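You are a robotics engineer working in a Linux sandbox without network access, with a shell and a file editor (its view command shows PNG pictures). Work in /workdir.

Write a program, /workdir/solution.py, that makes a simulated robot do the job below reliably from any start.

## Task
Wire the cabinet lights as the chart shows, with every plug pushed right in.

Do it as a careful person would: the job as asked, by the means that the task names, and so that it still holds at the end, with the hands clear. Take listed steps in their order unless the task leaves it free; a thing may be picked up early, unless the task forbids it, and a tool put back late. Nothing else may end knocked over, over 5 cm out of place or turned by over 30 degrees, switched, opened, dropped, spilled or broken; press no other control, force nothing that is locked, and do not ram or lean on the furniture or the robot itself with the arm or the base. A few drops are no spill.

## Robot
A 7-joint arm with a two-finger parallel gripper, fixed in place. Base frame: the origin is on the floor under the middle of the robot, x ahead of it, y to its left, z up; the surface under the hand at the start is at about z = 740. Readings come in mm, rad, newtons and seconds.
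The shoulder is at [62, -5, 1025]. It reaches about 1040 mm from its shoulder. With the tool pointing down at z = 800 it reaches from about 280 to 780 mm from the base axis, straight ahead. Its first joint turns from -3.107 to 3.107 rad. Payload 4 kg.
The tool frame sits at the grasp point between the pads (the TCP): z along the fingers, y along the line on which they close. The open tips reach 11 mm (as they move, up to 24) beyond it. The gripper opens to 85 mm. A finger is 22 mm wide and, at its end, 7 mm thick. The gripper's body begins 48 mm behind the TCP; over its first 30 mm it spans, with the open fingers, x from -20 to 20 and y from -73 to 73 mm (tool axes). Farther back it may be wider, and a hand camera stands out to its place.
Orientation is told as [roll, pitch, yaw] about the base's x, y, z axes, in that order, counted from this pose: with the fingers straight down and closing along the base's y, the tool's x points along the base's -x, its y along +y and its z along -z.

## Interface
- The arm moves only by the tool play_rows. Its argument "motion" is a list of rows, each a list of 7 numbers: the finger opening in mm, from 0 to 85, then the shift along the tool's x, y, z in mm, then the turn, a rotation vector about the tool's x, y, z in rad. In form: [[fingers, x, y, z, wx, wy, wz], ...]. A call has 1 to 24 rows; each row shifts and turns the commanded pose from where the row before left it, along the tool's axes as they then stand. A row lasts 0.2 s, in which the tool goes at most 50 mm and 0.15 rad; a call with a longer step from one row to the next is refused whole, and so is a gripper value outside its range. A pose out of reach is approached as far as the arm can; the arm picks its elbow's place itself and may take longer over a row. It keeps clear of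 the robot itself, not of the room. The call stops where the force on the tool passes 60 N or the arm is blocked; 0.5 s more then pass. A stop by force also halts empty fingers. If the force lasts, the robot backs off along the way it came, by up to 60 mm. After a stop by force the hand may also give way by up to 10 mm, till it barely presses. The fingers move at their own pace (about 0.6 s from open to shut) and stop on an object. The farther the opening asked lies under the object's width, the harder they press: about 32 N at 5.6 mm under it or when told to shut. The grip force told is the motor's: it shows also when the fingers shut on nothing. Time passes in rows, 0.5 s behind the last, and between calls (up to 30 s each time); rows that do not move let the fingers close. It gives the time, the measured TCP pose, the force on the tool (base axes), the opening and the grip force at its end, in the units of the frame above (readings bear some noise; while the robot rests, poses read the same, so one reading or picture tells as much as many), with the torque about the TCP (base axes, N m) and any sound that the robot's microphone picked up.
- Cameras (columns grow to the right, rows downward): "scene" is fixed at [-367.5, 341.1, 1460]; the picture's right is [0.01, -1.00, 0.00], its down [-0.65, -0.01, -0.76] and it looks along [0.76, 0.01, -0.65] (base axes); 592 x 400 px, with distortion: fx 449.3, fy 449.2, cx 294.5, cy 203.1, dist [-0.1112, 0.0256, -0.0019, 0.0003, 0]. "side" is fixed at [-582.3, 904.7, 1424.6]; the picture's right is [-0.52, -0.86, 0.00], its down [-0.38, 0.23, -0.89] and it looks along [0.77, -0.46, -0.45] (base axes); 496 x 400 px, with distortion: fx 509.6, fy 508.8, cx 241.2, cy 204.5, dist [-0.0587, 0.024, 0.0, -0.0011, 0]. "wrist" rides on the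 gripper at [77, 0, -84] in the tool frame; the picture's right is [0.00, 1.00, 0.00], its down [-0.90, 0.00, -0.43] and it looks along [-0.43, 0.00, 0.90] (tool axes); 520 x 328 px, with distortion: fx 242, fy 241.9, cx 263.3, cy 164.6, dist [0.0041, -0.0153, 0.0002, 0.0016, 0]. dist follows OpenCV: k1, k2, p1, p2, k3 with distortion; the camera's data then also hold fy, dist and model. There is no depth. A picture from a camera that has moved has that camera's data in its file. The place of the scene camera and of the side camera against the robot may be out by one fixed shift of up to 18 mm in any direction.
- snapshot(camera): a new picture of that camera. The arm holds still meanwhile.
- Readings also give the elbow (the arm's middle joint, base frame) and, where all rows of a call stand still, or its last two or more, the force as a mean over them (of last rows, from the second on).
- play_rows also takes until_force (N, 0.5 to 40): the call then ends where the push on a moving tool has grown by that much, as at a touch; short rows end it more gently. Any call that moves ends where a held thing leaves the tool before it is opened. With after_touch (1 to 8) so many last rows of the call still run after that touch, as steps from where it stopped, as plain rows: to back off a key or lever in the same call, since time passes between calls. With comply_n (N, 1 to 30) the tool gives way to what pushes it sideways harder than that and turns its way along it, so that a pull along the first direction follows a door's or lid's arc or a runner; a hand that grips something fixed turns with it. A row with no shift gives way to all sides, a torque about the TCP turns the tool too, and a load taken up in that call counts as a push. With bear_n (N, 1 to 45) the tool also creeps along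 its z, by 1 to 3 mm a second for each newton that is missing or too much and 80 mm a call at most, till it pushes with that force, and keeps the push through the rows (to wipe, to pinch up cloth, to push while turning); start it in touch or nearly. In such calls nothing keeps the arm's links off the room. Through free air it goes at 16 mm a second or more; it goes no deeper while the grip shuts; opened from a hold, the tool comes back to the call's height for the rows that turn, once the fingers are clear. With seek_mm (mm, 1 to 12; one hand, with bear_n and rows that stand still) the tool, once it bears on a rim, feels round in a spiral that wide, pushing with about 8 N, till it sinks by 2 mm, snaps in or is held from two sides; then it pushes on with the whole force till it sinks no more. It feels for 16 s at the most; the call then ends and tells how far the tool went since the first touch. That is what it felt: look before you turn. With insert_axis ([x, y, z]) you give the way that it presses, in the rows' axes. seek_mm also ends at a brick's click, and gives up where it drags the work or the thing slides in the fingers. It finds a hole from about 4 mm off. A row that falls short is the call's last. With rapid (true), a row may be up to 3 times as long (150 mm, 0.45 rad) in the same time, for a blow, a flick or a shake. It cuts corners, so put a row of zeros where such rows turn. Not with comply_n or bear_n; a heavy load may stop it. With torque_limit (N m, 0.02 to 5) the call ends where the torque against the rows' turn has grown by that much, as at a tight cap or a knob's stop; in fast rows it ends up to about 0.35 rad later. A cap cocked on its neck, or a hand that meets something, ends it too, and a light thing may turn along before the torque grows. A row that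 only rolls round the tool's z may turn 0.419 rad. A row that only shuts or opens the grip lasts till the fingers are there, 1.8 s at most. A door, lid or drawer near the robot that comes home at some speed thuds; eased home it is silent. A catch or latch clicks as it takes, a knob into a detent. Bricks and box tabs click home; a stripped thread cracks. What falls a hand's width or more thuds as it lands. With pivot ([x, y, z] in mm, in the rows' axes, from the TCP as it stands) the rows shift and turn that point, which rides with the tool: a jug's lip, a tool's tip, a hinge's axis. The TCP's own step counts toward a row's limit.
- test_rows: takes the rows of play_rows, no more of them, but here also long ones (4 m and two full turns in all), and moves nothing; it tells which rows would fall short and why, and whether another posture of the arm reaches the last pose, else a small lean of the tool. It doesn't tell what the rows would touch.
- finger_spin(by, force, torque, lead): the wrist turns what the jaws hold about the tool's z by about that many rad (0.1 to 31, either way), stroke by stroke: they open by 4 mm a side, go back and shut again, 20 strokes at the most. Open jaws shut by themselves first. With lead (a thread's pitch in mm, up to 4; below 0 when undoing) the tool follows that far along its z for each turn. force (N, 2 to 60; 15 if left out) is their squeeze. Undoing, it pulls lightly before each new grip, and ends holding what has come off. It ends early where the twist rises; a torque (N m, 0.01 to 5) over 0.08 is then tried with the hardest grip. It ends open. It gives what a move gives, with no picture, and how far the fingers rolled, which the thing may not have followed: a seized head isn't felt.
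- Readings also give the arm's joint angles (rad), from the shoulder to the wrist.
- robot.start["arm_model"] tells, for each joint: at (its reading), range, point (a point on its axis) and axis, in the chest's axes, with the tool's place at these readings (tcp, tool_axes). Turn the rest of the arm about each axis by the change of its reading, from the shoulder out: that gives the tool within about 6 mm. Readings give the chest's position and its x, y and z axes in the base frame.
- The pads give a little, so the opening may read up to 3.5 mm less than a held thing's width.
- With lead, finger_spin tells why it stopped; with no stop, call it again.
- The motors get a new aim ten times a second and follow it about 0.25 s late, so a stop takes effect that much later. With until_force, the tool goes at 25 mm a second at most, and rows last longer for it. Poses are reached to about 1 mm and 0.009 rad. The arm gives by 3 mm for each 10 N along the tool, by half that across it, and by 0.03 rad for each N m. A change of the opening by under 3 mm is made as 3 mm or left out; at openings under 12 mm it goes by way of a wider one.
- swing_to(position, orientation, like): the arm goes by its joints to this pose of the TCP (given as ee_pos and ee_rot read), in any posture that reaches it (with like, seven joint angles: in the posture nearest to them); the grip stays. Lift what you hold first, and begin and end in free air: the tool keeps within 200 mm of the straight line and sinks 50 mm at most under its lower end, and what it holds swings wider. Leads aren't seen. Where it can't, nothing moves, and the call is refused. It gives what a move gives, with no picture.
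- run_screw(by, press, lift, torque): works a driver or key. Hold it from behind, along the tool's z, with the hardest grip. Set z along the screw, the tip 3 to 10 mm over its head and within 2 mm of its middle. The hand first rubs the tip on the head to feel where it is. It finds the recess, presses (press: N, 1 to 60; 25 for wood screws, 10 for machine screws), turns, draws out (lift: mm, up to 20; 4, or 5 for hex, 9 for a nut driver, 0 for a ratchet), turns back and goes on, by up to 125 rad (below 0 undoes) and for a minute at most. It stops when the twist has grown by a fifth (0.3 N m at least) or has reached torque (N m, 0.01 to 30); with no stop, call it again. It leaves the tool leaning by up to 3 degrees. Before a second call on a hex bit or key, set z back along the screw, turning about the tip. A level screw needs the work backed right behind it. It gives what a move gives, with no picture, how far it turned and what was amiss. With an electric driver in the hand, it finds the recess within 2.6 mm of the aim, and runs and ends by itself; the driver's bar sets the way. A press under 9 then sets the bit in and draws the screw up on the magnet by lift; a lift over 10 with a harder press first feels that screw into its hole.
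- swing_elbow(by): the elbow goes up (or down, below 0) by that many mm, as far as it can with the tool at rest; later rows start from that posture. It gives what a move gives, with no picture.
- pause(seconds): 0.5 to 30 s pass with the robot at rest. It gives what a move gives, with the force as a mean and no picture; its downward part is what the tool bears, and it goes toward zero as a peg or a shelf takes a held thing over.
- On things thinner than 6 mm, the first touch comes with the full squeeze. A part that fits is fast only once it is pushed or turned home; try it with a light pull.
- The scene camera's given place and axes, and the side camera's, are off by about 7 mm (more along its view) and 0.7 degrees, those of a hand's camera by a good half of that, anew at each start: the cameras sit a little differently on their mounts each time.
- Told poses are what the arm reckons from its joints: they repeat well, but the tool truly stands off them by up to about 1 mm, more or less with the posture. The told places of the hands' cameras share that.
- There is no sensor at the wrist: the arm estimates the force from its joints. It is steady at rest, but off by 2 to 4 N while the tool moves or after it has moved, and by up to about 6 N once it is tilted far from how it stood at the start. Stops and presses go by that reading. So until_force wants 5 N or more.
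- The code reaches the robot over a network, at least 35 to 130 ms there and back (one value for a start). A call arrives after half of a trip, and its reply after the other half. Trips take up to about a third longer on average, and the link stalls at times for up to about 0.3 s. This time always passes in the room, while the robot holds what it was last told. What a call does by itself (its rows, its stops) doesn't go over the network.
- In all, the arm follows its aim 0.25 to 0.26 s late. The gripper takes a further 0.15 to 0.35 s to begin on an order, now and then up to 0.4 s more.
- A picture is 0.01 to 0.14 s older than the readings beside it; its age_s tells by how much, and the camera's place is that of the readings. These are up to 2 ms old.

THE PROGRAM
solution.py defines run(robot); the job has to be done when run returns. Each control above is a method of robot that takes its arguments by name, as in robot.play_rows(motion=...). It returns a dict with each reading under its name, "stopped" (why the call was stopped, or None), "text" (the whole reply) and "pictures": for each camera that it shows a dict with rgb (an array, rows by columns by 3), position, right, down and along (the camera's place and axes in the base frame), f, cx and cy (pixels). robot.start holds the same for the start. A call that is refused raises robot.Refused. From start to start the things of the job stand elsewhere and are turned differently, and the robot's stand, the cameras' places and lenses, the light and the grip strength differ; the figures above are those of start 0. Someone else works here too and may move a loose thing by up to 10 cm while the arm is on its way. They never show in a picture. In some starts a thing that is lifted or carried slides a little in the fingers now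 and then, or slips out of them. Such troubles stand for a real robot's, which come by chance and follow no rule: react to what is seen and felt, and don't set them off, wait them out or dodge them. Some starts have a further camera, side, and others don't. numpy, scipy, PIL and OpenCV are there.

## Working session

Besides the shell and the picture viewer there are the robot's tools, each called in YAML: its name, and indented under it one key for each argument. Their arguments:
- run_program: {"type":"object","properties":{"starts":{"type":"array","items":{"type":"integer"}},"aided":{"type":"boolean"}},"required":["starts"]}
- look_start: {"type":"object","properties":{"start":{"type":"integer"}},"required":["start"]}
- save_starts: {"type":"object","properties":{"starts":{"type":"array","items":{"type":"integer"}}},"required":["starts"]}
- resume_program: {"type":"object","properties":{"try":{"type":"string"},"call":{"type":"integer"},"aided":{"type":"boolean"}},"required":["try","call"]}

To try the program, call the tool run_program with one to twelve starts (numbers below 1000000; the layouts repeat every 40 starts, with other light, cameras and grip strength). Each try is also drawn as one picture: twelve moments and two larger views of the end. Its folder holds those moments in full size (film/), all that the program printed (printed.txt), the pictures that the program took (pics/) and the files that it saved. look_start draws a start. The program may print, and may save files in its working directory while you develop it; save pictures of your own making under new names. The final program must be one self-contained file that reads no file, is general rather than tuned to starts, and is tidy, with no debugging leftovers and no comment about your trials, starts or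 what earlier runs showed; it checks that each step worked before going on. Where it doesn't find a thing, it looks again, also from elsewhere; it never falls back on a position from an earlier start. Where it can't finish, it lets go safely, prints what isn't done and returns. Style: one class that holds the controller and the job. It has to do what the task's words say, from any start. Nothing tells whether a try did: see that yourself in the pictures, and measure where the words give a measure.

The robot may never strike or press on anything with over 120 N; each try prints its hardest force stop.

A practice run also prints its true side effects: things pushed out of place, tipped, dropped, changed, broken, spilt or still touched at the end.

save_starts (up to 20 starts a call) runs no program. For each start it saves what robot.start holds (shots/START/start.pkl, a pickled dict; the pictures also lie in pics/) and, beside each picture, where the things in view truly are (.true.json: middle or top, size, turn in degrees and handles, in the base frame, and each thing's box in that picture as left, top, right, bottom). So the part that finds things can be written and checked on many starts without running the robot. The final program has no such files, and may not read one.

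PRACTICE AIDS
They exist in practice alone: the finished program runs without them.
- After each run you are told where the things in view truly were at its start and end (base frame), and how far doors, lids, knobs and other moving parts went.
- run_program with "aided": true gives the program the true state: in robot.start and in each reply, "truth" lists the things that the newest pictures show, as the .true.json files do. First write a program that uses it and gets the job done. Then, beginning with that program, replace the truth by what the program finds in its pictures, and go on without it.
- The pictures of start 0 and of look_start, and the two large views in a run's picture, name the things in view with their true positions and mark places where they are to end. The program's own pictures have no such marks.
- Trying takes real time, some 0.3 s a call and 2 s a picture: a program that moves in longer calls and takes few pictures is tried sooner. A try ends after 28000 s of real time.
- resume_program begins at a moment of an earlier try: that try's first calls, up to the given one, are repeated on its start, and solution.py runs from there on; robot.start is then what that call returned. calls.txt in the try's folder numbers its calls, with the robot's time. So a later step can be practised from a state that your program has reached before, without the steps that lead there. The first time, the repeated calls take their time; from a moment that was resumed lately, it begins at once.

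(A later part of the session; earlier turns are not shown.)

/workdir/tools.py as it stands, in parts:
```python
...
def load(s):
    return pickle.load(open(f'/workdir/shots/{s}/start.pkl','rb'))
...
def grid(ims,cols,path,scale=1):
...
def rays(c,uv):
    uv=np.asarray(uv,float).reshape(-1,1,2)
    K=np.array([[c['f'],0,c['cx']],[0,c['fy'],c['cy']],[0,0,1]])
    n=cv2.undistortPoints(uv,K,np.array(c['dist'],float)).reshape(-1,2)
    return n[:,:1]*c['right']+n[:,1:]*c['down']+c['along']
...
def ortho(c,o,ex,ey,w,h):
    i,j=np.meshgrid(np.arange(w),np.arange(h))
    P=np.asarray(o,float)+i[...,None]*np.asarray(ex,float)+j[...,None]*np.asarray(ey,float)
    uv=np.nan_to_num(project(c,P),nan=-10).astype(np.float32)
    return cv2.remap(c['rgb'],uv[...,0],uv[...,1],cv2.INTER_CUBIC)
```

View /workdir/tmp/top0.png

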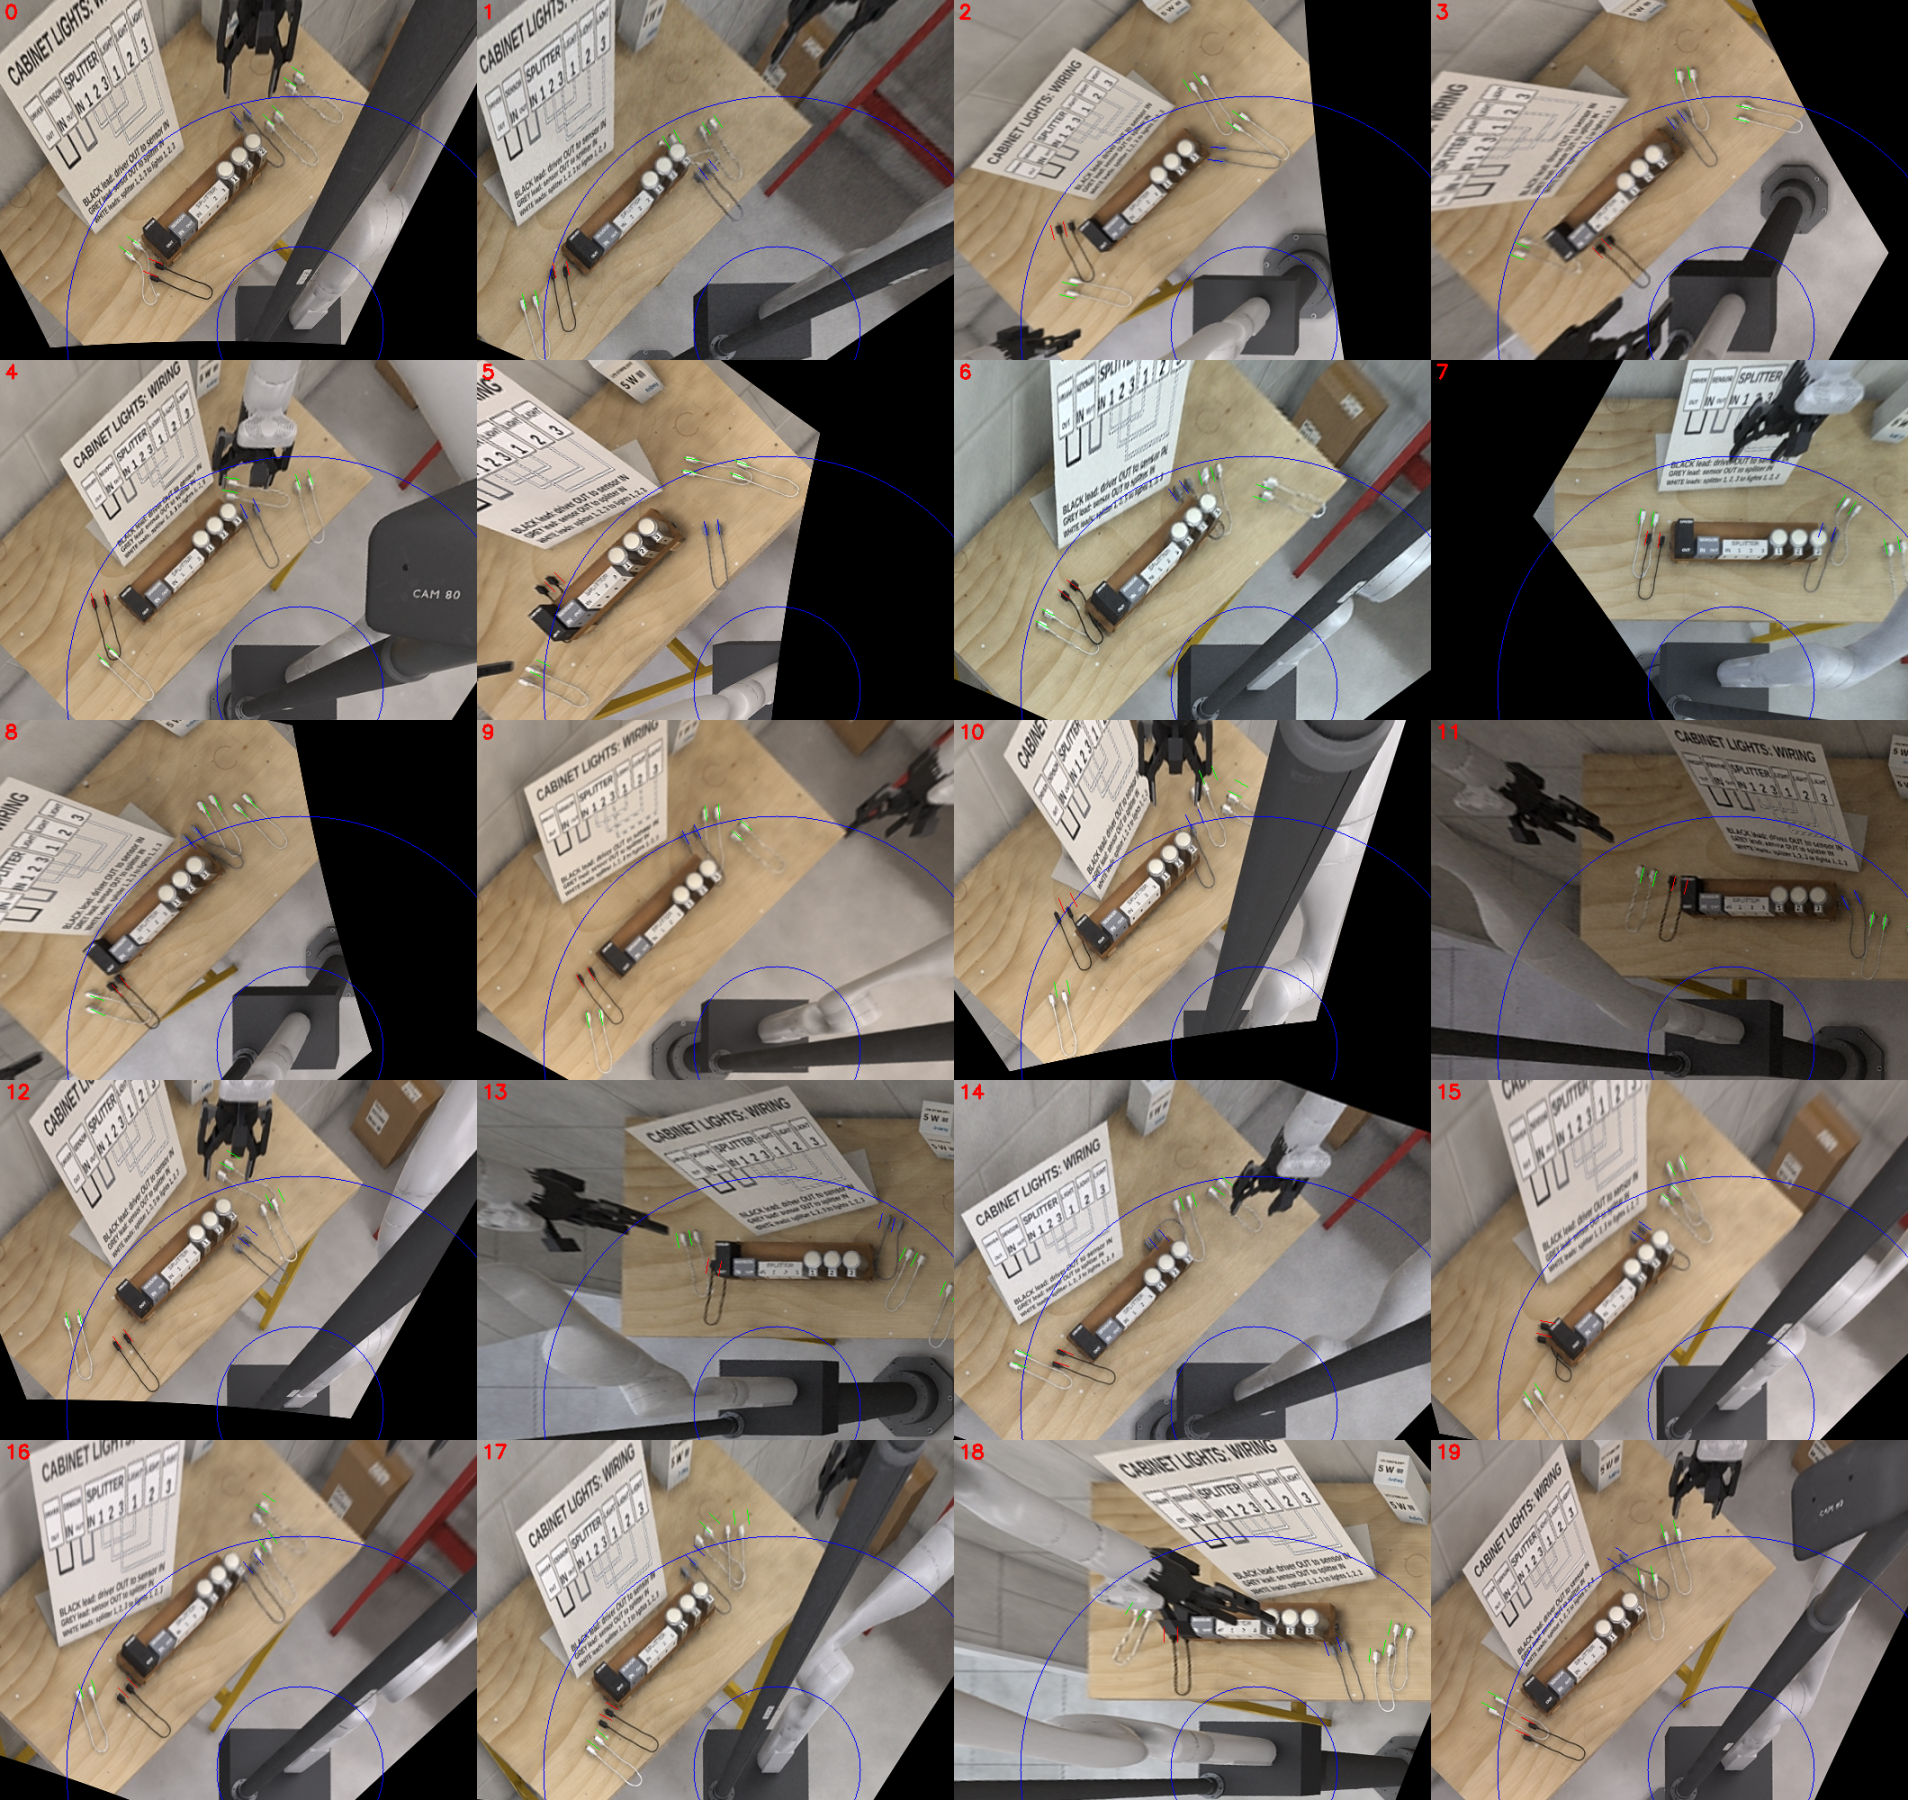

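```bash
cd /workdir; cat > base.py <<'E'
import numpy as np, cv2, pickle, time
from scipy.spatial.transform import Rotation as Rot
R0=np.diag([-1.,1.,-1.])
def rot_of(rpy): return Rot.from_euler('xyz',rpy).as_matrix()@R0
def rpy_of(R): return Rot.from_matrix(R@R0.T).as_euler('xyz')
def frame(yaw,pitch=0.,roll=0.):
    # pitch>0: fingers lean toward the heading
    return Rot.from_euler('z',yaw).as_matrix()@Rot.from_euler('y',-pitch).as_matrix()@Rot.from_euler('x',roll).as_matrix()@R0
class B:
    def __init__(s,robot):
        s.r=robot; s.take(robot.start); s.g=85.; s.n=0; s.log=[]
    def take(s,o):
        s.o=o; s.p=np.array(o['ee_pos'],float); s.R=rot_of(o['ee_rot']); return o
    def rows(s,p,R,step=45.,turn=.14,g=None,p0=None,R0_=None):
        p0=s.p if p0 is None else p0; Ra=s.R if R0_ is None else R0_
        g=s.g if g is None else g
        d=np.asarray(p,float)-p0; w=Rot.from_matrix(Ra.T@R).as_rotvec()
        n=max(1,int(np.ceil(max(np.linalg.norm(d)/step,np.linalg.norm(w)/turn))))
        out=[]
        for i in range(n):
            Ri=Ra@Rot.from_rotvec(w*i/n).as_matrix()
            out.append([float(g),*map(float,Ri.T@d/n),*map(float,w/n)])
        return out
    def play(s,rows,**k):
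        for i in range(0,len(rows),24):
            o=s.take(s.r.play_rows(motion=rows[i:i+24],**k))
            if o['stopped']: print('STOP',o['stopped']); break
        s.g=rows[-1][0]
        return o
    def go(s,p,R=None,step=45.,g=None,**k):
        R=s.R if R is None else R
        o=s.play(s.rows(p,R,step,g=g),**k)
        print('go',np.round(p,1),'err',np.round(s.p-p,1),np.round(Rot.from_matrix(R.T@s.R).as_rotvec(),4),'F',o['ft_force'],'open',o['opening'],'t',o['time_s'])
        return o
    def snap(s,name,cam='wrist'):
        o=s.r.snapshot(camera=cam)
        c=o['pictures'][cam]; c['tcp']=s.p.copy(); c['R']=s.R.copy(); c['opening']=s.o['opening']
        pickle.dump(c,open(name+'.pkl','wb')); return c
E
cat base.py - > solution.py <<'E'
def run(robot):
    b=B(robot)
    yaw=np.radians(45); u=np.array([np.cos(yaw),np.sin(yaw),0]); v=np.array([-u[1],u[0],0])
    c=np.array([420,330,0.])
    z=np.array([0,0,1.])
    o=b.go(c+z*1000,frame(yaw)); print(o['text']); print(o.keys(), o['pictures'].keys())
    b.snap('a0')
    k=0
    for a in (220,110,0,-110,-220):
        b.go(c+v*a+z*880,frame(yaw)); b.snap('b%d'%k); k+=1
    k=0
    for a in (-220,-110,0,110,220):
        b.go(c+v*a-u*70+z*830,frame(yaw,0.5)); b.snap('c%d'%k); k+=1
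    b.go(c+z*900,frame(yaw))
    print(robot.test_rows(motion=b.rows([800,100,750],frame(0.1),step=2000,turn=3))['text'])
E
```

```text
(no output)
```

run_program:
  starts: [0]

```text
start 0: the program ran to its end; ended at 18 s after 24 calls; force stops 0; side effects: none; picture: runs/004_start0/film.png
truly, at the start (base frame, mm): black light lead middle [165.0, 384.0, 743.0]; black light plug middle [187.0, 499.0, 747.0], turned -22.0 degrees; black light plug middle [228.0, 482.0, 747.0], turned -22.0 degrees; grey light lead middle [638.0, 120.0, 743.0]; grey light plug middle [708.0, 213.0, 747.0], turned -48.0 degrees; grey light plug middle [737.0, 180.0, 747.0], turned -48.0 degrees; white light lead middle [185.0, 526.0, 743.0]; white light plug middle [264.0, 583.0, 747.0], turned -38.0 degrees; white light plug middle [299.0, 557.0, 747.0], turned -38.0 degrees; white light lead middle [638.0, 8.0, 743.0]; white light plug middle [700.0, 106.0, 747.0], turned -43.0 degrees; white light plug middle [732.0, 76.0, 747.0], turned -43.0 degrees; white light lead middle [777.0, -72.0, 743.0]; white light plug middle [827.0, 33.0, 747.0], turned -37.0 degrees; white light plug middle [863.0, 6.0, 747.0], turned -37.0 degrees; wiring chart middle [557.0, 614.0, 873.0], turned -46.0 degrees
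truly, at the end (base frame, mm): black light lead middle [165.0, 384.0, 743.0]; black light plug middle [187.0, 499.0, 747.0], turned -22.0 degrees; black light plug middle [228.0, 482.0, 747.0], turned -22.0 degrees; grey light lead middle [638.0, 120.0, 743.0]; grey light plug middle [708.0, 213.0, 747.0], turned -48.0 degrees; grey light plug middle [737.0, 180.0, 747.0], turned -48.0 degrees; white light lead middle [185.0, 526.0, 743.0]; white light plug middle [264.0, 583.0, 747.0], turned -38.0 degrees; white light plug middle [299.0, 557.0, 747.0], turned -38.0 degrees; white light lead middle [638.0, 8.0, 743.0]; white light plug middle [700.0, 106.0, 747.0], turned -43.0 degrees; white light plug middle [732.0, 76.0, 747.0], turned -43.0 degrees; white light lead middle [777.0, -72.0, 743.0]; white light plug middle [827.0, 33.0, 747.0], turned -37.0 degrees; white light plug middle [863.0, 6.0, 747.0], turned -37.0 degrees; wiring chart middle [557.0, 614.0, 873.0], turned -46.0 degrees
go [ 420.  330. 1000.] err [ 0.3  0.3 -0.3] [ 0.002   0.005  -0.0016] F [-0.5, 1.1, -1.1] open 85.1 t 1.8
time_s: 1.8
ee_pos: [420.3, 330.3, 999.7]
ee_rot: [-0.002, 0.005, 0.787]
ft_force: [-0.5, 1.1, -1.1]
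moment: [-0.15, -0.31, -0.01]
opening: 85.1
gripper_force: 0.1
joint angles: [0.37, 0.543, -0.62, 1.382, 0.316, 1.319, 2.927]
elbow: [261.9, 71.1, 1387.0]
joints allow a turn about the tool's z of: [6.283, -0.698]
chest position: [0.1, -0.2, 1024.7]
chest axes: [[1.0, 0.0, -0.0001], [0.0, 1.0, 0.0], [0.0001, 0.0, 1.0]]
dict_keys(['stopped', 'text', 'time_s', 'ee_pos', 'ee_rot', 'ft_force', 'moment', 'opening', 'gripper_force', 'joint angles', 'elbow', "joints allow a turn about the tool's z of", 'chest position', 'chest axes', 'pictures']) dict_keys([])
go [264.4 485.6 880. ] err [0.8 0.5 0.4] [0.001  0.002  0.0054] F [-0.6, 1.0, 0.6] open 85.1 t 3.6
go [342.2 407.8 880. ] err [ 0.2 -0.2  0.1] [-0.007  -0.007  -0.0056] F [-0.7, 2.3, -0.1] open 85.1 t 4.8
go [420. 330. 880.] err [-0.3 -0.1  0.1] [0.     0.     0.0034] F [0.1, 1.3, 0.8] open 85.1 t 6.0
go [497.8 252.2 880. ] err [-0.2  0.2  0.3] [0.     0.     0.0054] F [-0.5, 1.6, 0.6] open 85.1 t 7.2
go [575.6 174.4 880. ] err [1.  0.8 0.5] [-0.002   0.     -0.0036] F [-1.5, 1.1, -0.3] open 85.1 t 8.5
go [526.1 124.9 830. ] err [-0.6 -0.8  0.8] [ 0.0058 -0.003  -0.0058] F [-1.0, 2.0, 1.3] open 85.1 t 10.0
go [448.3 202.7 830. ] err [0.3 1.  0.1] [-0.0023  0.004  -0.0005] F [-0.1, 1.8, 0.3] open 85.1 t 11.5
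go [370.5 280.5 830. ] err [-0.1 -0.3 -0.2] [ 0.0017 -0.001  -0.0005] F [-0.1, 0.8, -0.8] open 85.1 t 12.9
go [292.7 358.3 830. ] err [-0.  -0.5 -0.2] [ 0.0017 -0.001  -0.0005] F [0.0, 2.0, 0.3] open 85.1 t 14.3
go [214.9 436.1 830. ] err [-0.1  1.   0.5] [ 0.0037 -0.001  -0.0005] F [0.4, 2.8, 1.0] open 85.1 t 15.5
go [420. 330. 900.] err [ 1.3 -1.6 -1.4] [-0.014   0.002   0.0004] F [-0.3, 2.5, -0.1] open 85.1 t 17.6
would fall short: row 1 (row 1: joint 7 at its end (1 is at the shoulder); short by 16.0 mm and 0.017 rad; no clear posture reaches the last pose from here; it does with the tool turned by [0.017, -0.262, 0.0] rad about the base axes)
```

```bash
cd /workdir; ls runs/004_start0 runs/004_start0/pics; cat runs/004_start0/calls.txt | head -5; python3 -c "
from tools import *
d='runs/004_start0/'
ims=[pickle.load(open(d+n+'.pkl','rb'))['rgb'][::-1,::-1] for n in 'a0 b0 b1 b2 b3 b4 c0 c1 c2 c3 c4'.split()]
grid(ims,3,'tmp/a.png',1.2)
"
```

```text
runs/004_start0:
a0.pkl
b0.pkl
b1.pkl
b2.pkl
b3.pkl
b4.pkl
c0.pkl
c1.pkl
c2.pkl
c3.pkl
c4.pkl
calls.txt
film
film.png
pics
printed.txt
solution.py

runs/004_start0/pics:
000_scene.json
000_scene.png
000_side.json
000_side.png
000_wrist.json
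000_wrist.png
002_wrist.json
002_wrist.png
004_wrist.json
004_wrist.png
006_wrist.json
006_wrist.png
009_wrist.json
009_wrist.png
011_wrist.json
011_wrist.png
013_wrist.json
013_wrist.png
015_wrist.json
015_wrist.png
018_wrist.json
018_wrist.png
020_wrist.json
020_wrist.png
022_wrist.json
022_wrist.png
024_wrist.json
024_wrist.png
1 1.8 s play_rows
2 1.8 s snapshot
3 3.6 s play_rows
4 3.6 s snapshot
5 4.8 s play_rows
```

View /workdir/tmp/a.png

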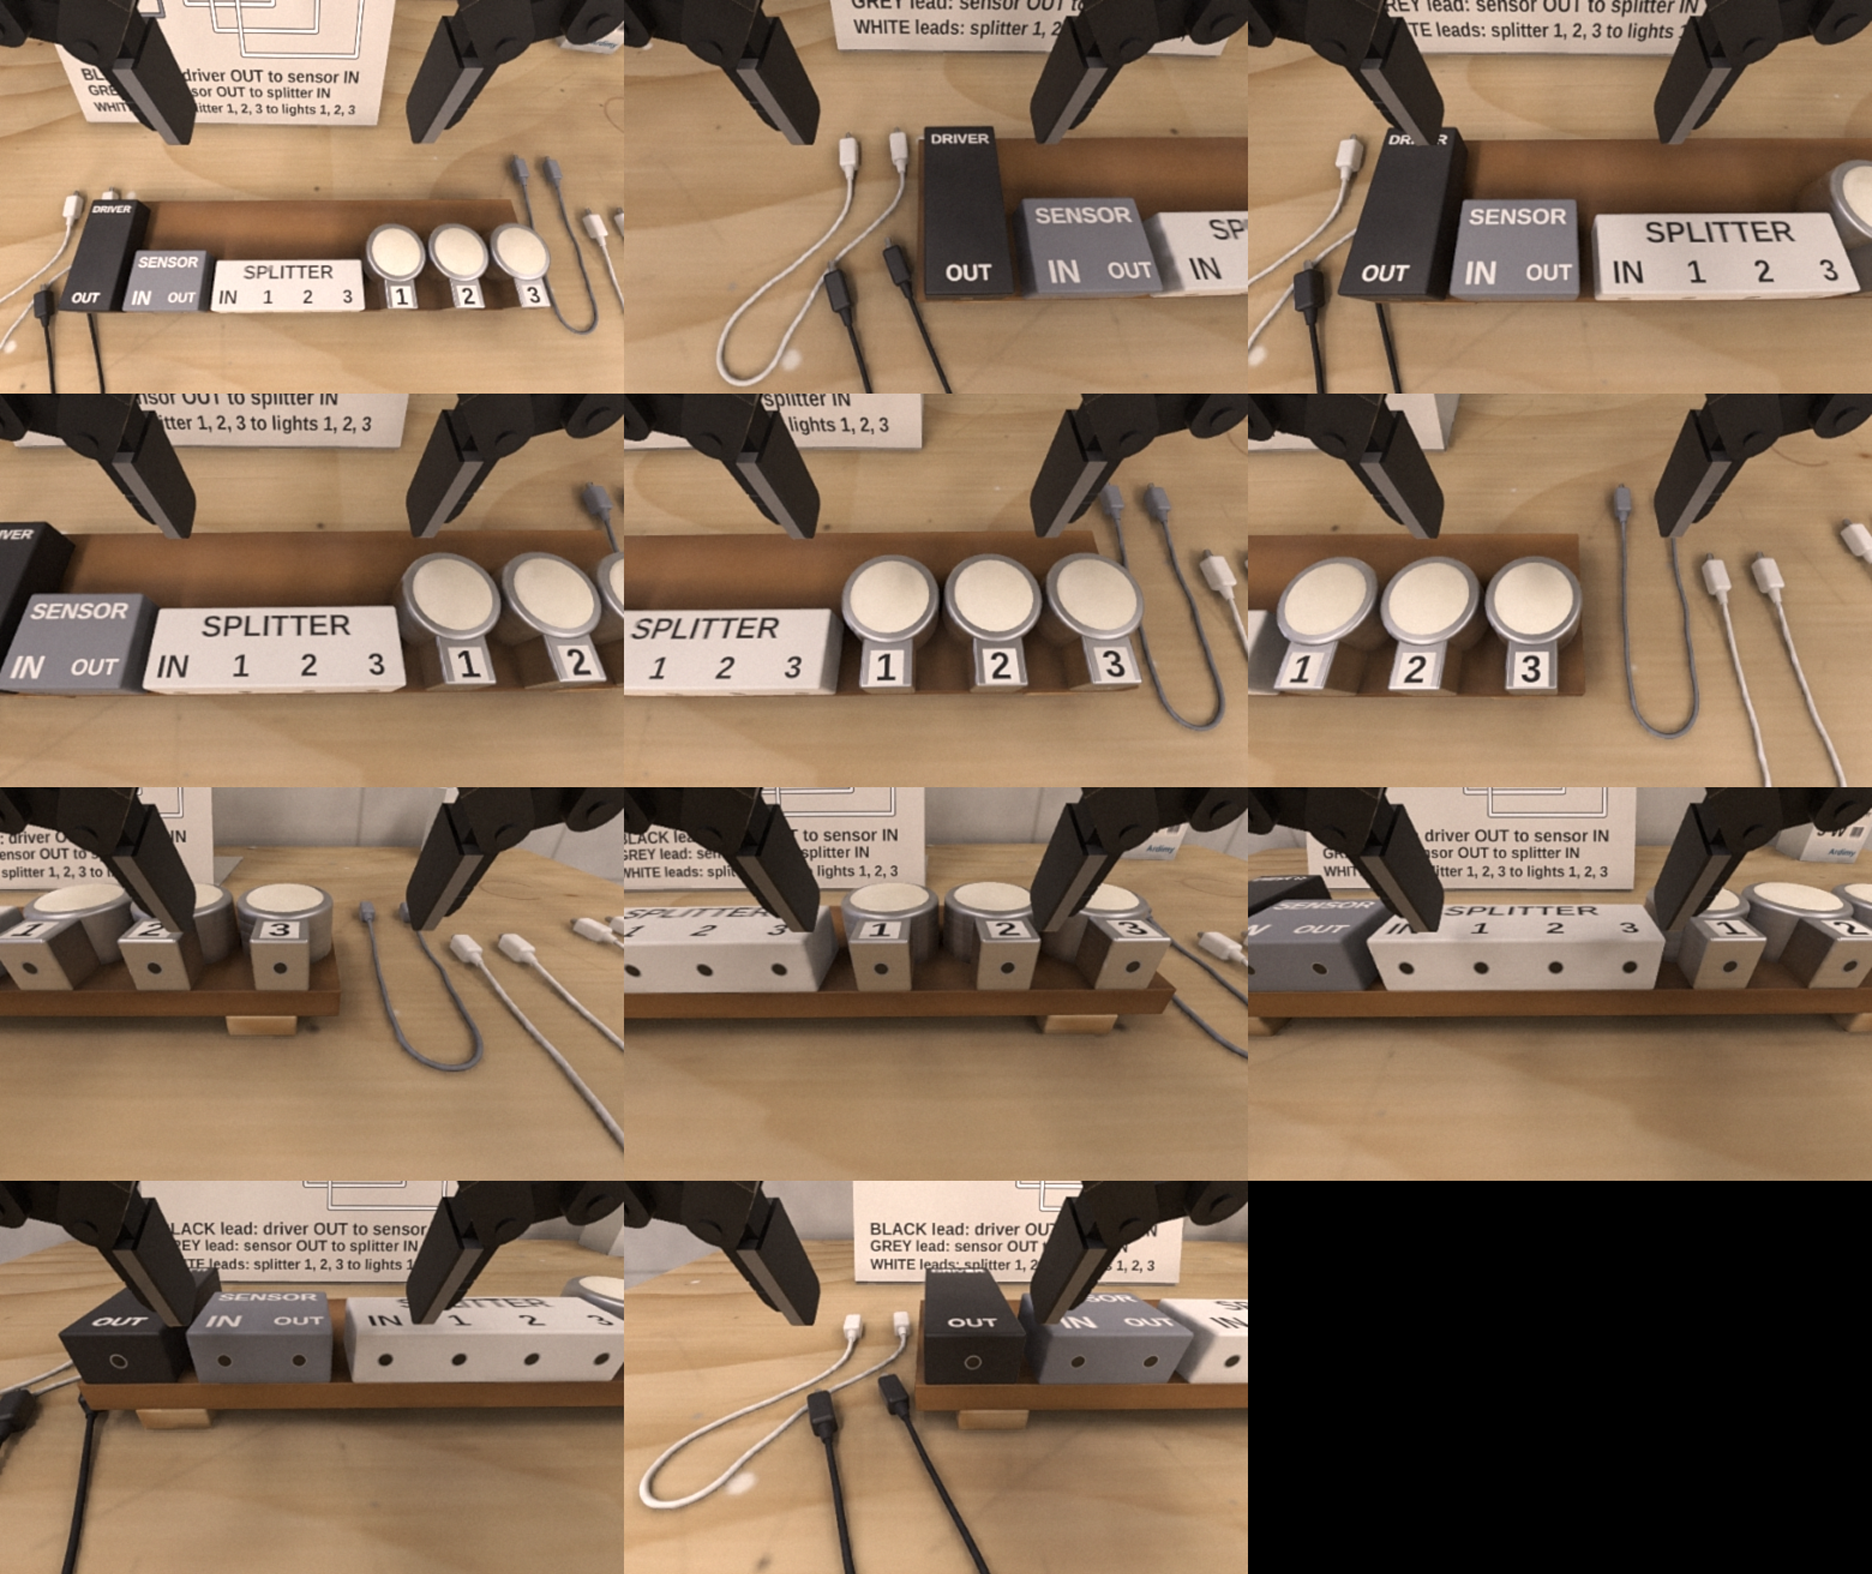

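```bash
cd /workdir; cat > tri.py <<'E'
from tools import *
from scipy.optimize import least_squares
from scipy.spatial.transform import Rotation as Rot
d='runs/004_start0/'
C={n:pickle.load(open(d+n+'.pkl','rb')) for n in 'a0 b0 b1 b2 b3 b4 c0 c1 c2 c3 c4'.split()}
pos={n:(k%3*624,k//3*393.6) for k,n in enumerate(C)}
obs={'c0':{7:(29,968),8:(153,968),9:(280,968)},'c1':{4:(633,970),5:(705,969),6:(779,969),7:(881,968),8:(1007,968),9:(1132,966)},
'c2':{2:(1320,968),3:(1406,968),4:(1481,967),5:(1556,967),6:(1630,967),7:(1730,966),8:(1850,965)},
'c3':{0:(118,1361),1:(224,1360),2:(299,1360),3:(385,1359),4:(459,1359),5:(532,1359),6:(602,1358)},'c4':{0:(973,1362),1:(1078,1361),2:(1151,1361),3:(1232,1361)}}
O=[]
for n,o in obs.items():
    g=C[n]['rgb'].astype(float).mean(2)
    for k,(x,y) in o.items():
        u=519-((x-pos[n][0]+.5)/1.2-.5);v=327-((y-pos[n][1]+.5)/1.2-.5)
        if k:
          for it in range(3):
            yy,xx=np.mgrid[:328,:520];r=np.hypot(xx-u,yy-v)
            bg=np.median(g[(r>8)&(r<11)]);w=np.clip(bg*.7-g,0,None)*(r<8)
            u=(w*xx).sum()/w.sum();v=(w*yy).sum()/w.sum()
        O.append((n,k,u,v))
P=[]
for k in range(10):
    A=np.zeros((3,3));b=np.zeros(3)
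    for n,kk,u,v in O:
        if kk==k:
            r=rays(C[n],[u,v])[0];r/=np.linalg.norm(r);M=np.eye(3)-np.outer(r,r);A+=M;b+=M@C[n]['position']
    P.append(np.linalg.solve(A,b))
P=np.array(P);print(P.round(1));e=P[-1]-P[0];e/=np.linalg.norm(e);print(((P-P[0])@e).round(1),np.degrees(np.arctan2(e[1],e[0])))
c=C['c2'];print(c['R'].T@(c['position']-c['tcp']),c['R'].T@c['along'])
u=np.array([-e[1],e[0],0]);z=np.array([0,0,1.])
ims=[ortho(C[n],P[0]-e*60+z*(830-P[0,2]),e/4,-z/4,1900,400) for n in ('c4','c2','c0')]
ims+=[ortho(C[n],P[0]-e*60+z*(805-P[0,2])+u*130,e/4,-u/4,1900,560) for n in ('a0',)]
G=np.vstack(ims).copy()
for x in range(0,1900,80): cv2.putText(G,str(x//4-60),(x,12),0,.4,(255,0,0),1);cv2.line(G,(x,14),(x,22),(255,0,0))
for k in range(3):
  for y in range(40,400,40): cv2.putText(G,str(830-y//4),(10,k*400+y+4),0,.4,(255,0,0),1);cv2.line(G,(0,k*400+y),(8,k*400+y),(255,0,0))
Image.fromarray(G).save('tmp/a.png')
E
python3 tri.py
```

```text
[[235.3 429.3 791. ]
 [271.8 394.  790.9]
 [297.  368.6 790.8]
 [327.  339.2 790.8]
 [352.1 313.3 790.6]
 [377.9 288.1 790.7]
 [403.5 262.8 790.8]
 [437.3 227.4 790.8]
 [480.6 184.7 790.9]
 [523.6 141.6 790.9]]
[  0.   50.8  86.6 128.6 164.6 200.7 236.7 285.6 346.4 407.3] -44.95407207948894
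[ 76.66580173   0.24943352 -84.50936415] [-4.30617853e-01  6.09784324e-04  9.02548255e-01]
```

View /workdir/tmp/a.png

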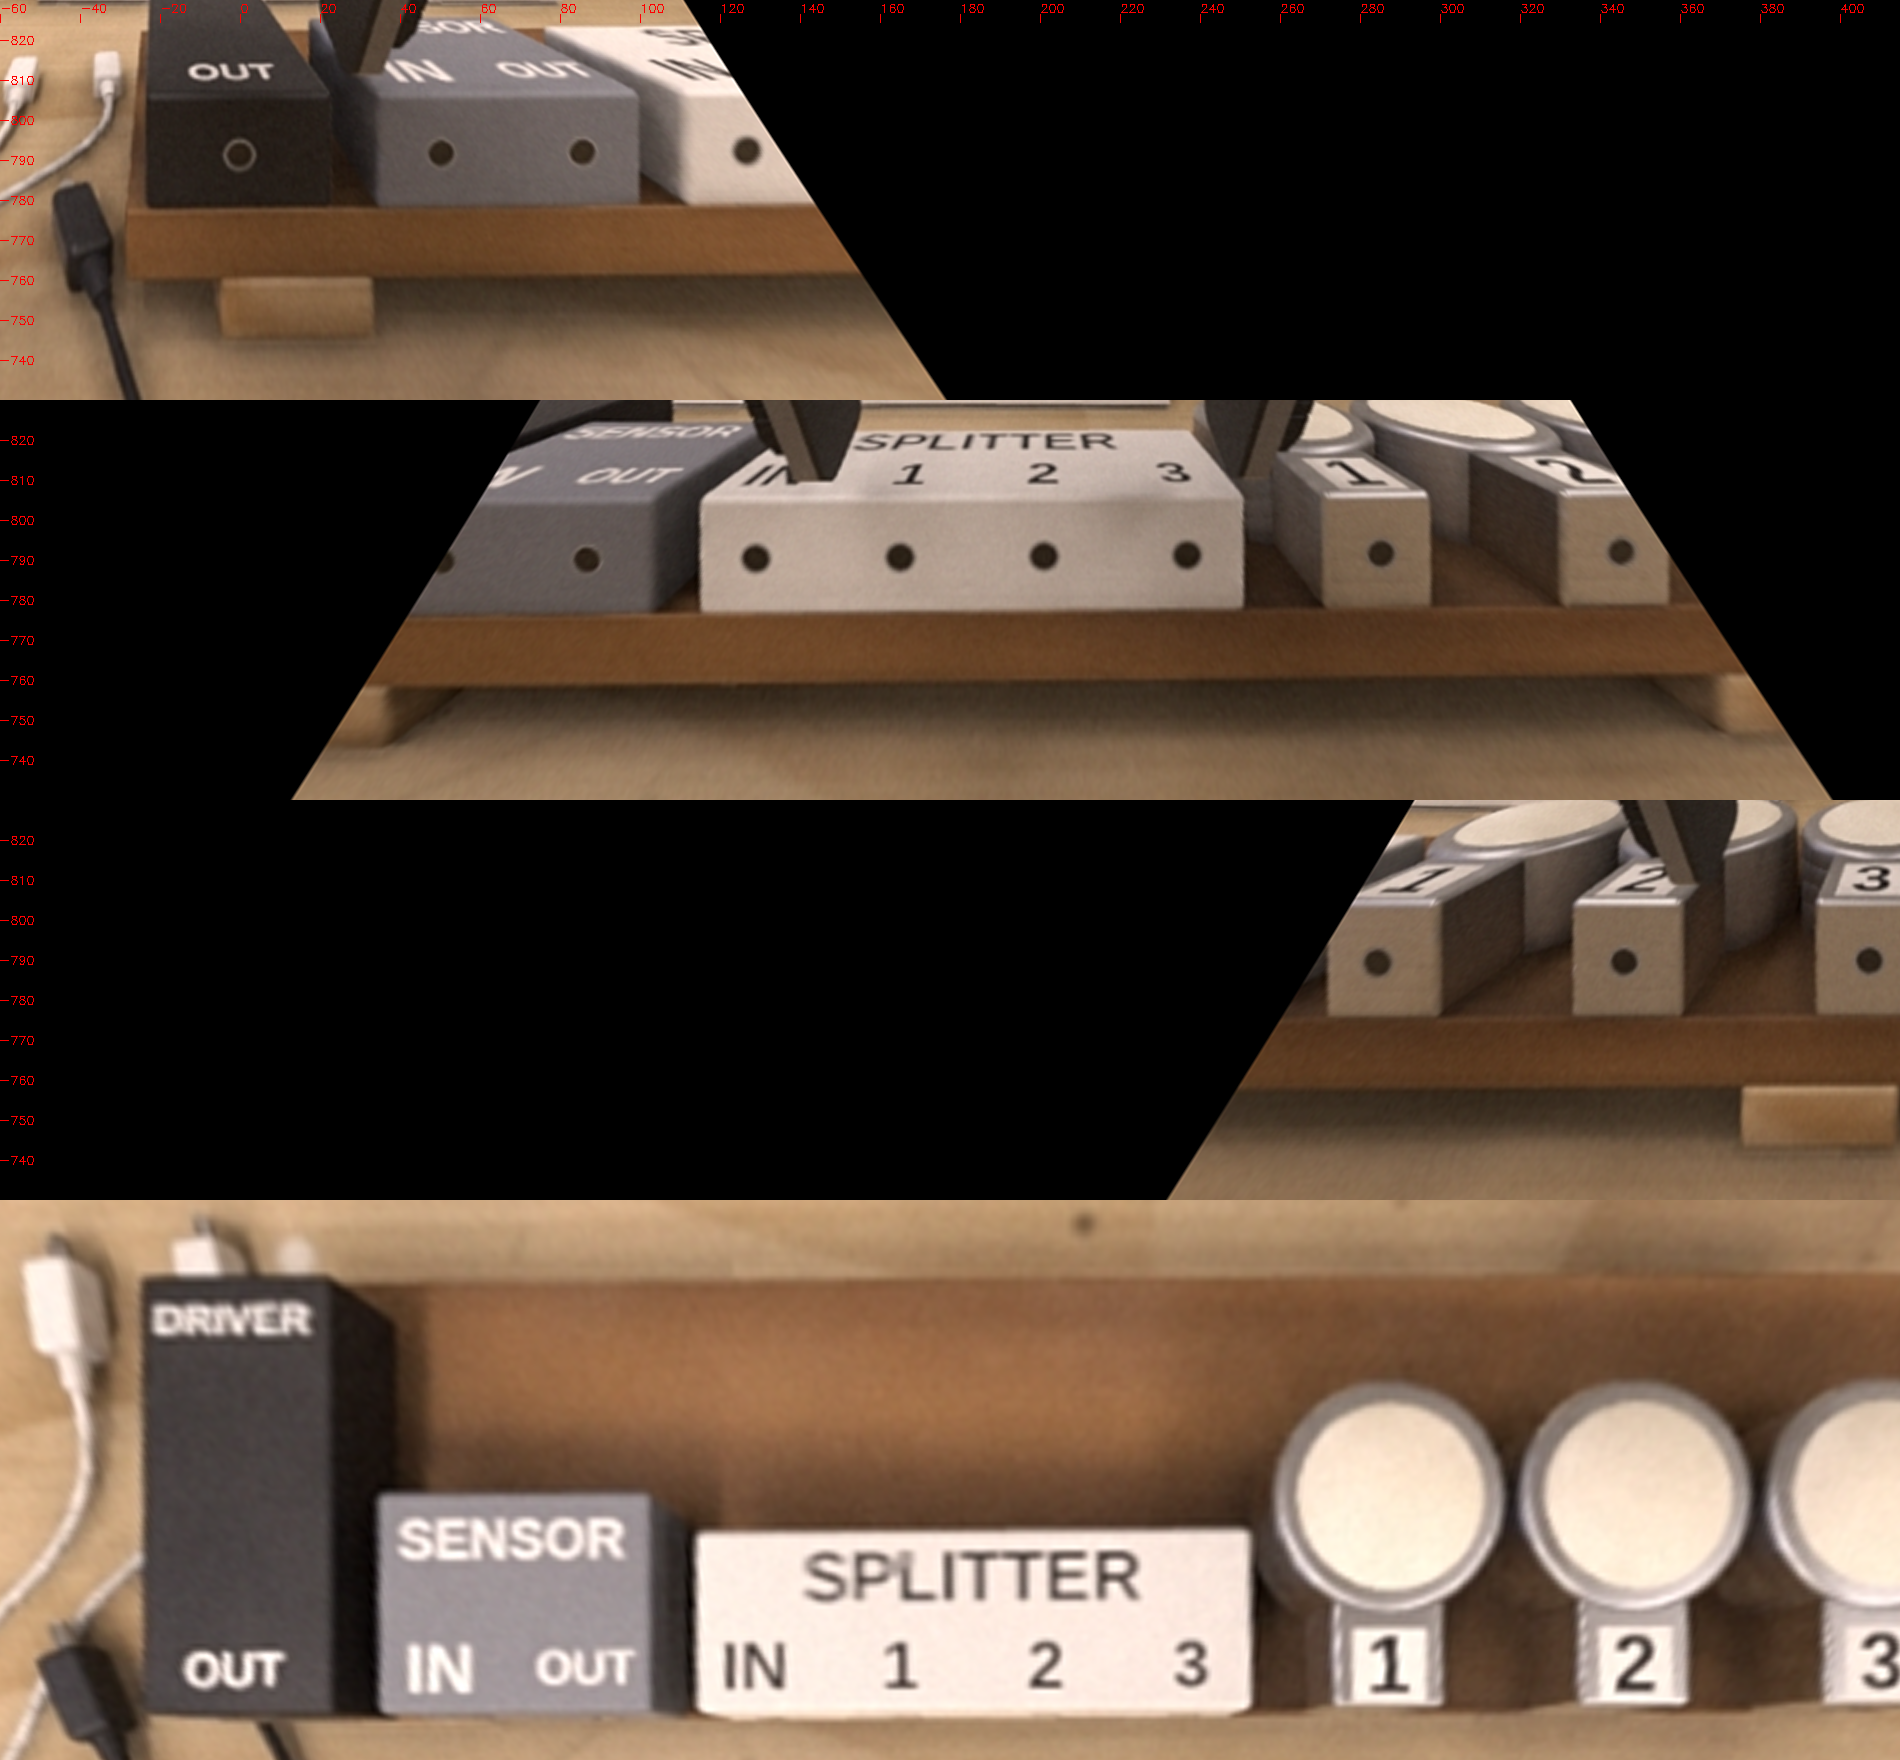

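```bash
cd /workdir; cat base.py - > solution.py <<'E'
def run(robot):
    b=B(robot)
    z=np.array([0,0,1.])
    yaw=np.radians(68); u=np.array([np.cos(yaw),np.sin(yaw),0])
    P=np.array([187,499,0.])
    b.go(P+z*900,frame(yaw)); print(b.o['joint angles'])
    b.go(P+u*40+z*790,frame(yaw)); b.snap('p0')
    b.go(P+u*70+z*790,frame(yaw)); b.snap('p1')
    b.go(P+z*790,frame(yaw),g=32); b.snap('p2')
    b.go(P+z*768,frame(yaw),step=10); b.snap('p3')
    o=b.go(P+z*755,frame(yaw),step=2,until_force=5); print(o['text'])
    b.go(b.p+z*3,frame(yaw))
    o=b.play([[0,0,0,0,0,0,0]]); print(o['text']); b.snap('p4')
    b.go(b.p+z*50,frame(yaw),step=15); b.snap('p5'); b.snap('s0','scene')
    print([t for t in b.r.snapshot(camera='wrist').get('truth',[]) if 'black' in t['name']])
    yaw=np.radians(45); u=np.array([np.cos(yaw),np.sin(yaw),0])
    S=np.array([235.3,429.3,790.5])
    b.go(S-u*45+z*18,frame(yaw),step=15); b.snap('p6'); b.snap('s1','scene')
    o=b.go(S-u*10+z*18,frame(yaw),step=2,until_force=5); print(o['text']); b.snap('p7')
    print([t for t in b.r.snapshot(camera='wrist').get('truth',[]) if 'black' in t['name']])
    o=b.play([[0,0,0,0,0,0,0]]*4,bear_n=25,seek_mm=5,insert_axis=[-1,0,0]); print(o['text']); b.snap('p8')
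    print([t for t in b.r.snapshot(camera='wrist').get('truth',[]) if 'black' in t['name']])
    o=b.play([[26,0,0,0,0,0,0]]); print(o['text']); b.snap('p9')
    b.go(b.p+z*30,step=15); b.snap('p10')
    b.go(b.p+z*70-u*40,g=85); b.snap('p11'); b.snap('s2','scene')
E
```

```text
(no output)
```

run_program:
  starts: [0]
  aided: true

```text
start 0: the program ran to its end; ended at 30 s after 33 calls; force stops 0; side effects: none; picture: runs/005_start0/film.png
truly, at the start (base frame, mm): black light lead middle [165.0, 384.0, 743.0]; black light plug middle [187.0, 499.0, 747.0], turned -22.0 degrees; black light plug middle [228.0, 482.0, 747.0], turned -22.0 degrees; grey light lead middle [638.0, 120.0, 743.0]; grey light plug middle [708.0, 213.0, 747.0], turned -48.0 degrees; grey light plug middle [737.0, 180.0, 747.0], turned -48.0 degrees; white light lead middle [185.0, 526.0, 743.0]; white light plug middle [264.0, 583.0, 747.0], turned -38.0 degrees; white light plug middle [299.0, 557.0, 747.0], turned -38.0 degrees; white light lead middle [638.0, 8.0, 743.0]; white light plug middle [700.0, 106.0, 747.0], turned -43.0 degrees; white light plug middle [732.0, 76.0, 747.0], turned -43.0 degrees; white light lead middle [777.0, -72.0, 743.0]; white light plug middle [827.0, 33.0, 747.0], turned -37.0 degrees; white light plug middle [863.0, 6.0, 747.0], turned -37.0 degrees; wiring chart middle [557.0, 614.0, 873.0], turned -46.0 degrees
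truly, at the end (base frame, mm): black light lead middle [186.0, 332.0, 755.0]; black light plug middle [228.0, 418.0, 791.0], turned -45.0 degrees; black light plug middle [216.0, 449.0, 747.0], turned -12.0 degrees; grey light lead middle [638.0, 120.0, 743.0]; grey light plug middle [708.0, 213.0, 747.0], turned -48.0 degrees; grey light plug middle [737.0, 180.0, 747.0], turned -48.0 degrees; white light lead middle [185.0, 526.0, 743.0]; white light plug middle [264.0, 583.0, 747.0], turned -38.0 degrees; white light plug middle [299.0, 557.0, 747.0], turned -38.0 degrees; white light lead middle [638.0, 8.0, 743.0]; white light plug middle [700.0, 106.0, 747.0], turned -43.0 degrees; white light plug middle [732.0, 76.0, 747.0], turned -43.0 degrees; white light lead middle [777.0, -72.0, 743.0]; white light plug middle [827.0, 33.0, 747.0], turned -37.0 degrees; white light plug middle [863.0, 6.0, 747.0], turned -37.0 degrees; wiring chart middle [557.0, 614.0, 873.0], turned -46.0 degrees
.0, 1.0]]
stopped in row 17: the force on the tool changed by as much as was asked; the commanded pose now lies on the row's line, as far along as the tool got
[{'name': 'black light lead', 'centre': [184.0, 330.0, 752.0], 'corners': [[211.0, 428.0, 747.0], [159.0, 255.0, 742.0], [189.0, 253.0, 742.0], [211.0, 428.0, 747.0]], 'top_z': 785.0}, {'name': 'black light plug', 'centre': [222.0, 416.0, 785.0], 'size': [14.0, 14.0, 48.0], 'yaw': -45.0, 'tilt': 90, 'foot_top_z': [778.0, 792.0]}, {'name': 'black light plug', 'centre': [216.0, 449.0, 747.0], 'size': [14.0, 14.0, 48.0], 'yaw': -13.0, 'tilt': 90, 'foot_top_z': [740.0, 754.0]}]
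STOP stopped in row 4: it sank and bears again, or is held from two sides; the commanded pose is now the measured one
time_s: 25.6
ee_pos: [229.5, 420.0, 812.8]
ee_rot: [-0.004, 0.094, 0.791]
ft_force: [-1.9, 1.0, -0.9]
mean force: [-7.34, -5.78, 1.28]
moment: [-0.19, -0.25, 0.04]
opening: 13.9
gripper_force: 32.1
joint angles: [0.806, 0.771, -0.572, 1.691, 0.447, 0.908, 2.372]
elbow: [266.1, 205.9, 1329.1]
joints allow a turn about the tool's z of: [6.283, -1.222]
the tool went since the first touch: [7.2, 3.3, 5.9]
chest position: [-0.0, -0.2, 1024.7]
chest axes: [[1.0, 0.0, 0.0], [0.0, 1.0, 0.0], [0.0, 0.0, 1.0]]
stopped in row 4: it sank and bears again, or is held from two sides; the commanded pose is now the measured one
[{'name': 'black light lead', 'centre': [186.0, 332.0, 755.0], 'corners': [[211.0, 428.0, 747.0], [157.0, 259.0, 743.0], [191.0, 257.0, 742.0], [211.0, 428.0, 747.0]], 'top_z': 793.0}, {'name': 'black light plug', 'centre': [228.0, 418.0, 791.0], 'size': [14.0, 14.0, 48.0], 'yaw': -45.0, 'tilt': 85, 'foot_top_z': [782.0, 800.0]}, {'name': 'black light plug', 'centre': [216.0, 449.0, 747.0], 'size': [14.0, 14.0, 48.0], 'yaw': -12.0, 'tilt': 90, 'foot_top_z': [740.0, 754.0]}]
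time_s: 27.0
ee_pos: [229.6, 420.0, 812.9]
ee_rot: [-0.004, 0.094, 0.791]
ft_force: [-0.6, 1.2, -0.1]
mean force: [-0.87, 1.18, -0.2]
moment: [-0.23, -0.19, 0.04]
opening: 26.1
gripper_force: 0.1
joint angles: [0.806, 0.771, -0.572, 1.691, 0.449, 0.908, 2.372]
elbow: [266.1, 205.9, 1329.1]
joints allow a turn about the tool's z of: [6.283, -1.222]
chest position: [-0.0, -0.2, 1024.7]
chest axes: [[1.0, 0.0, 0.0], [0.0, 1.0, 0.0], [0.0, 0.0, 1.0]]
go [229.6 420.  842.9] err [ 0.8  0.4 -0.4] [0. 0. 0.] F [-1.0, 1.5, -0.5] open 26.1 t 28.0
go [202.1 392.1 912.5] err [-0.3 -0.3  0.5] [0.0049 0.006  0.001 ] F [0.2, 0.6, 0.0] open 85.1 t 29.6
```

```bash
cd /workdir; python3 -c "
from tools import *
import glob
d=sorted(glob.glob('runs/*'))[-1]+'/'
ims=[pickle.load(open(d+'p%d.pkl'%n,'rb'))['rgb'][::-1,::-1][20:220,130:390] for n in range(12)]
grid(ims,4,'tmp/a.png',1.8)
ims=[pickle.load(open(d+'s%d.pkl'%n,'rb'))['rgb'][150:380,120:420] for n in range(3)]
grid(ims,3,'tmp/b.png',1.8)
"
```

```text
(no output)
```

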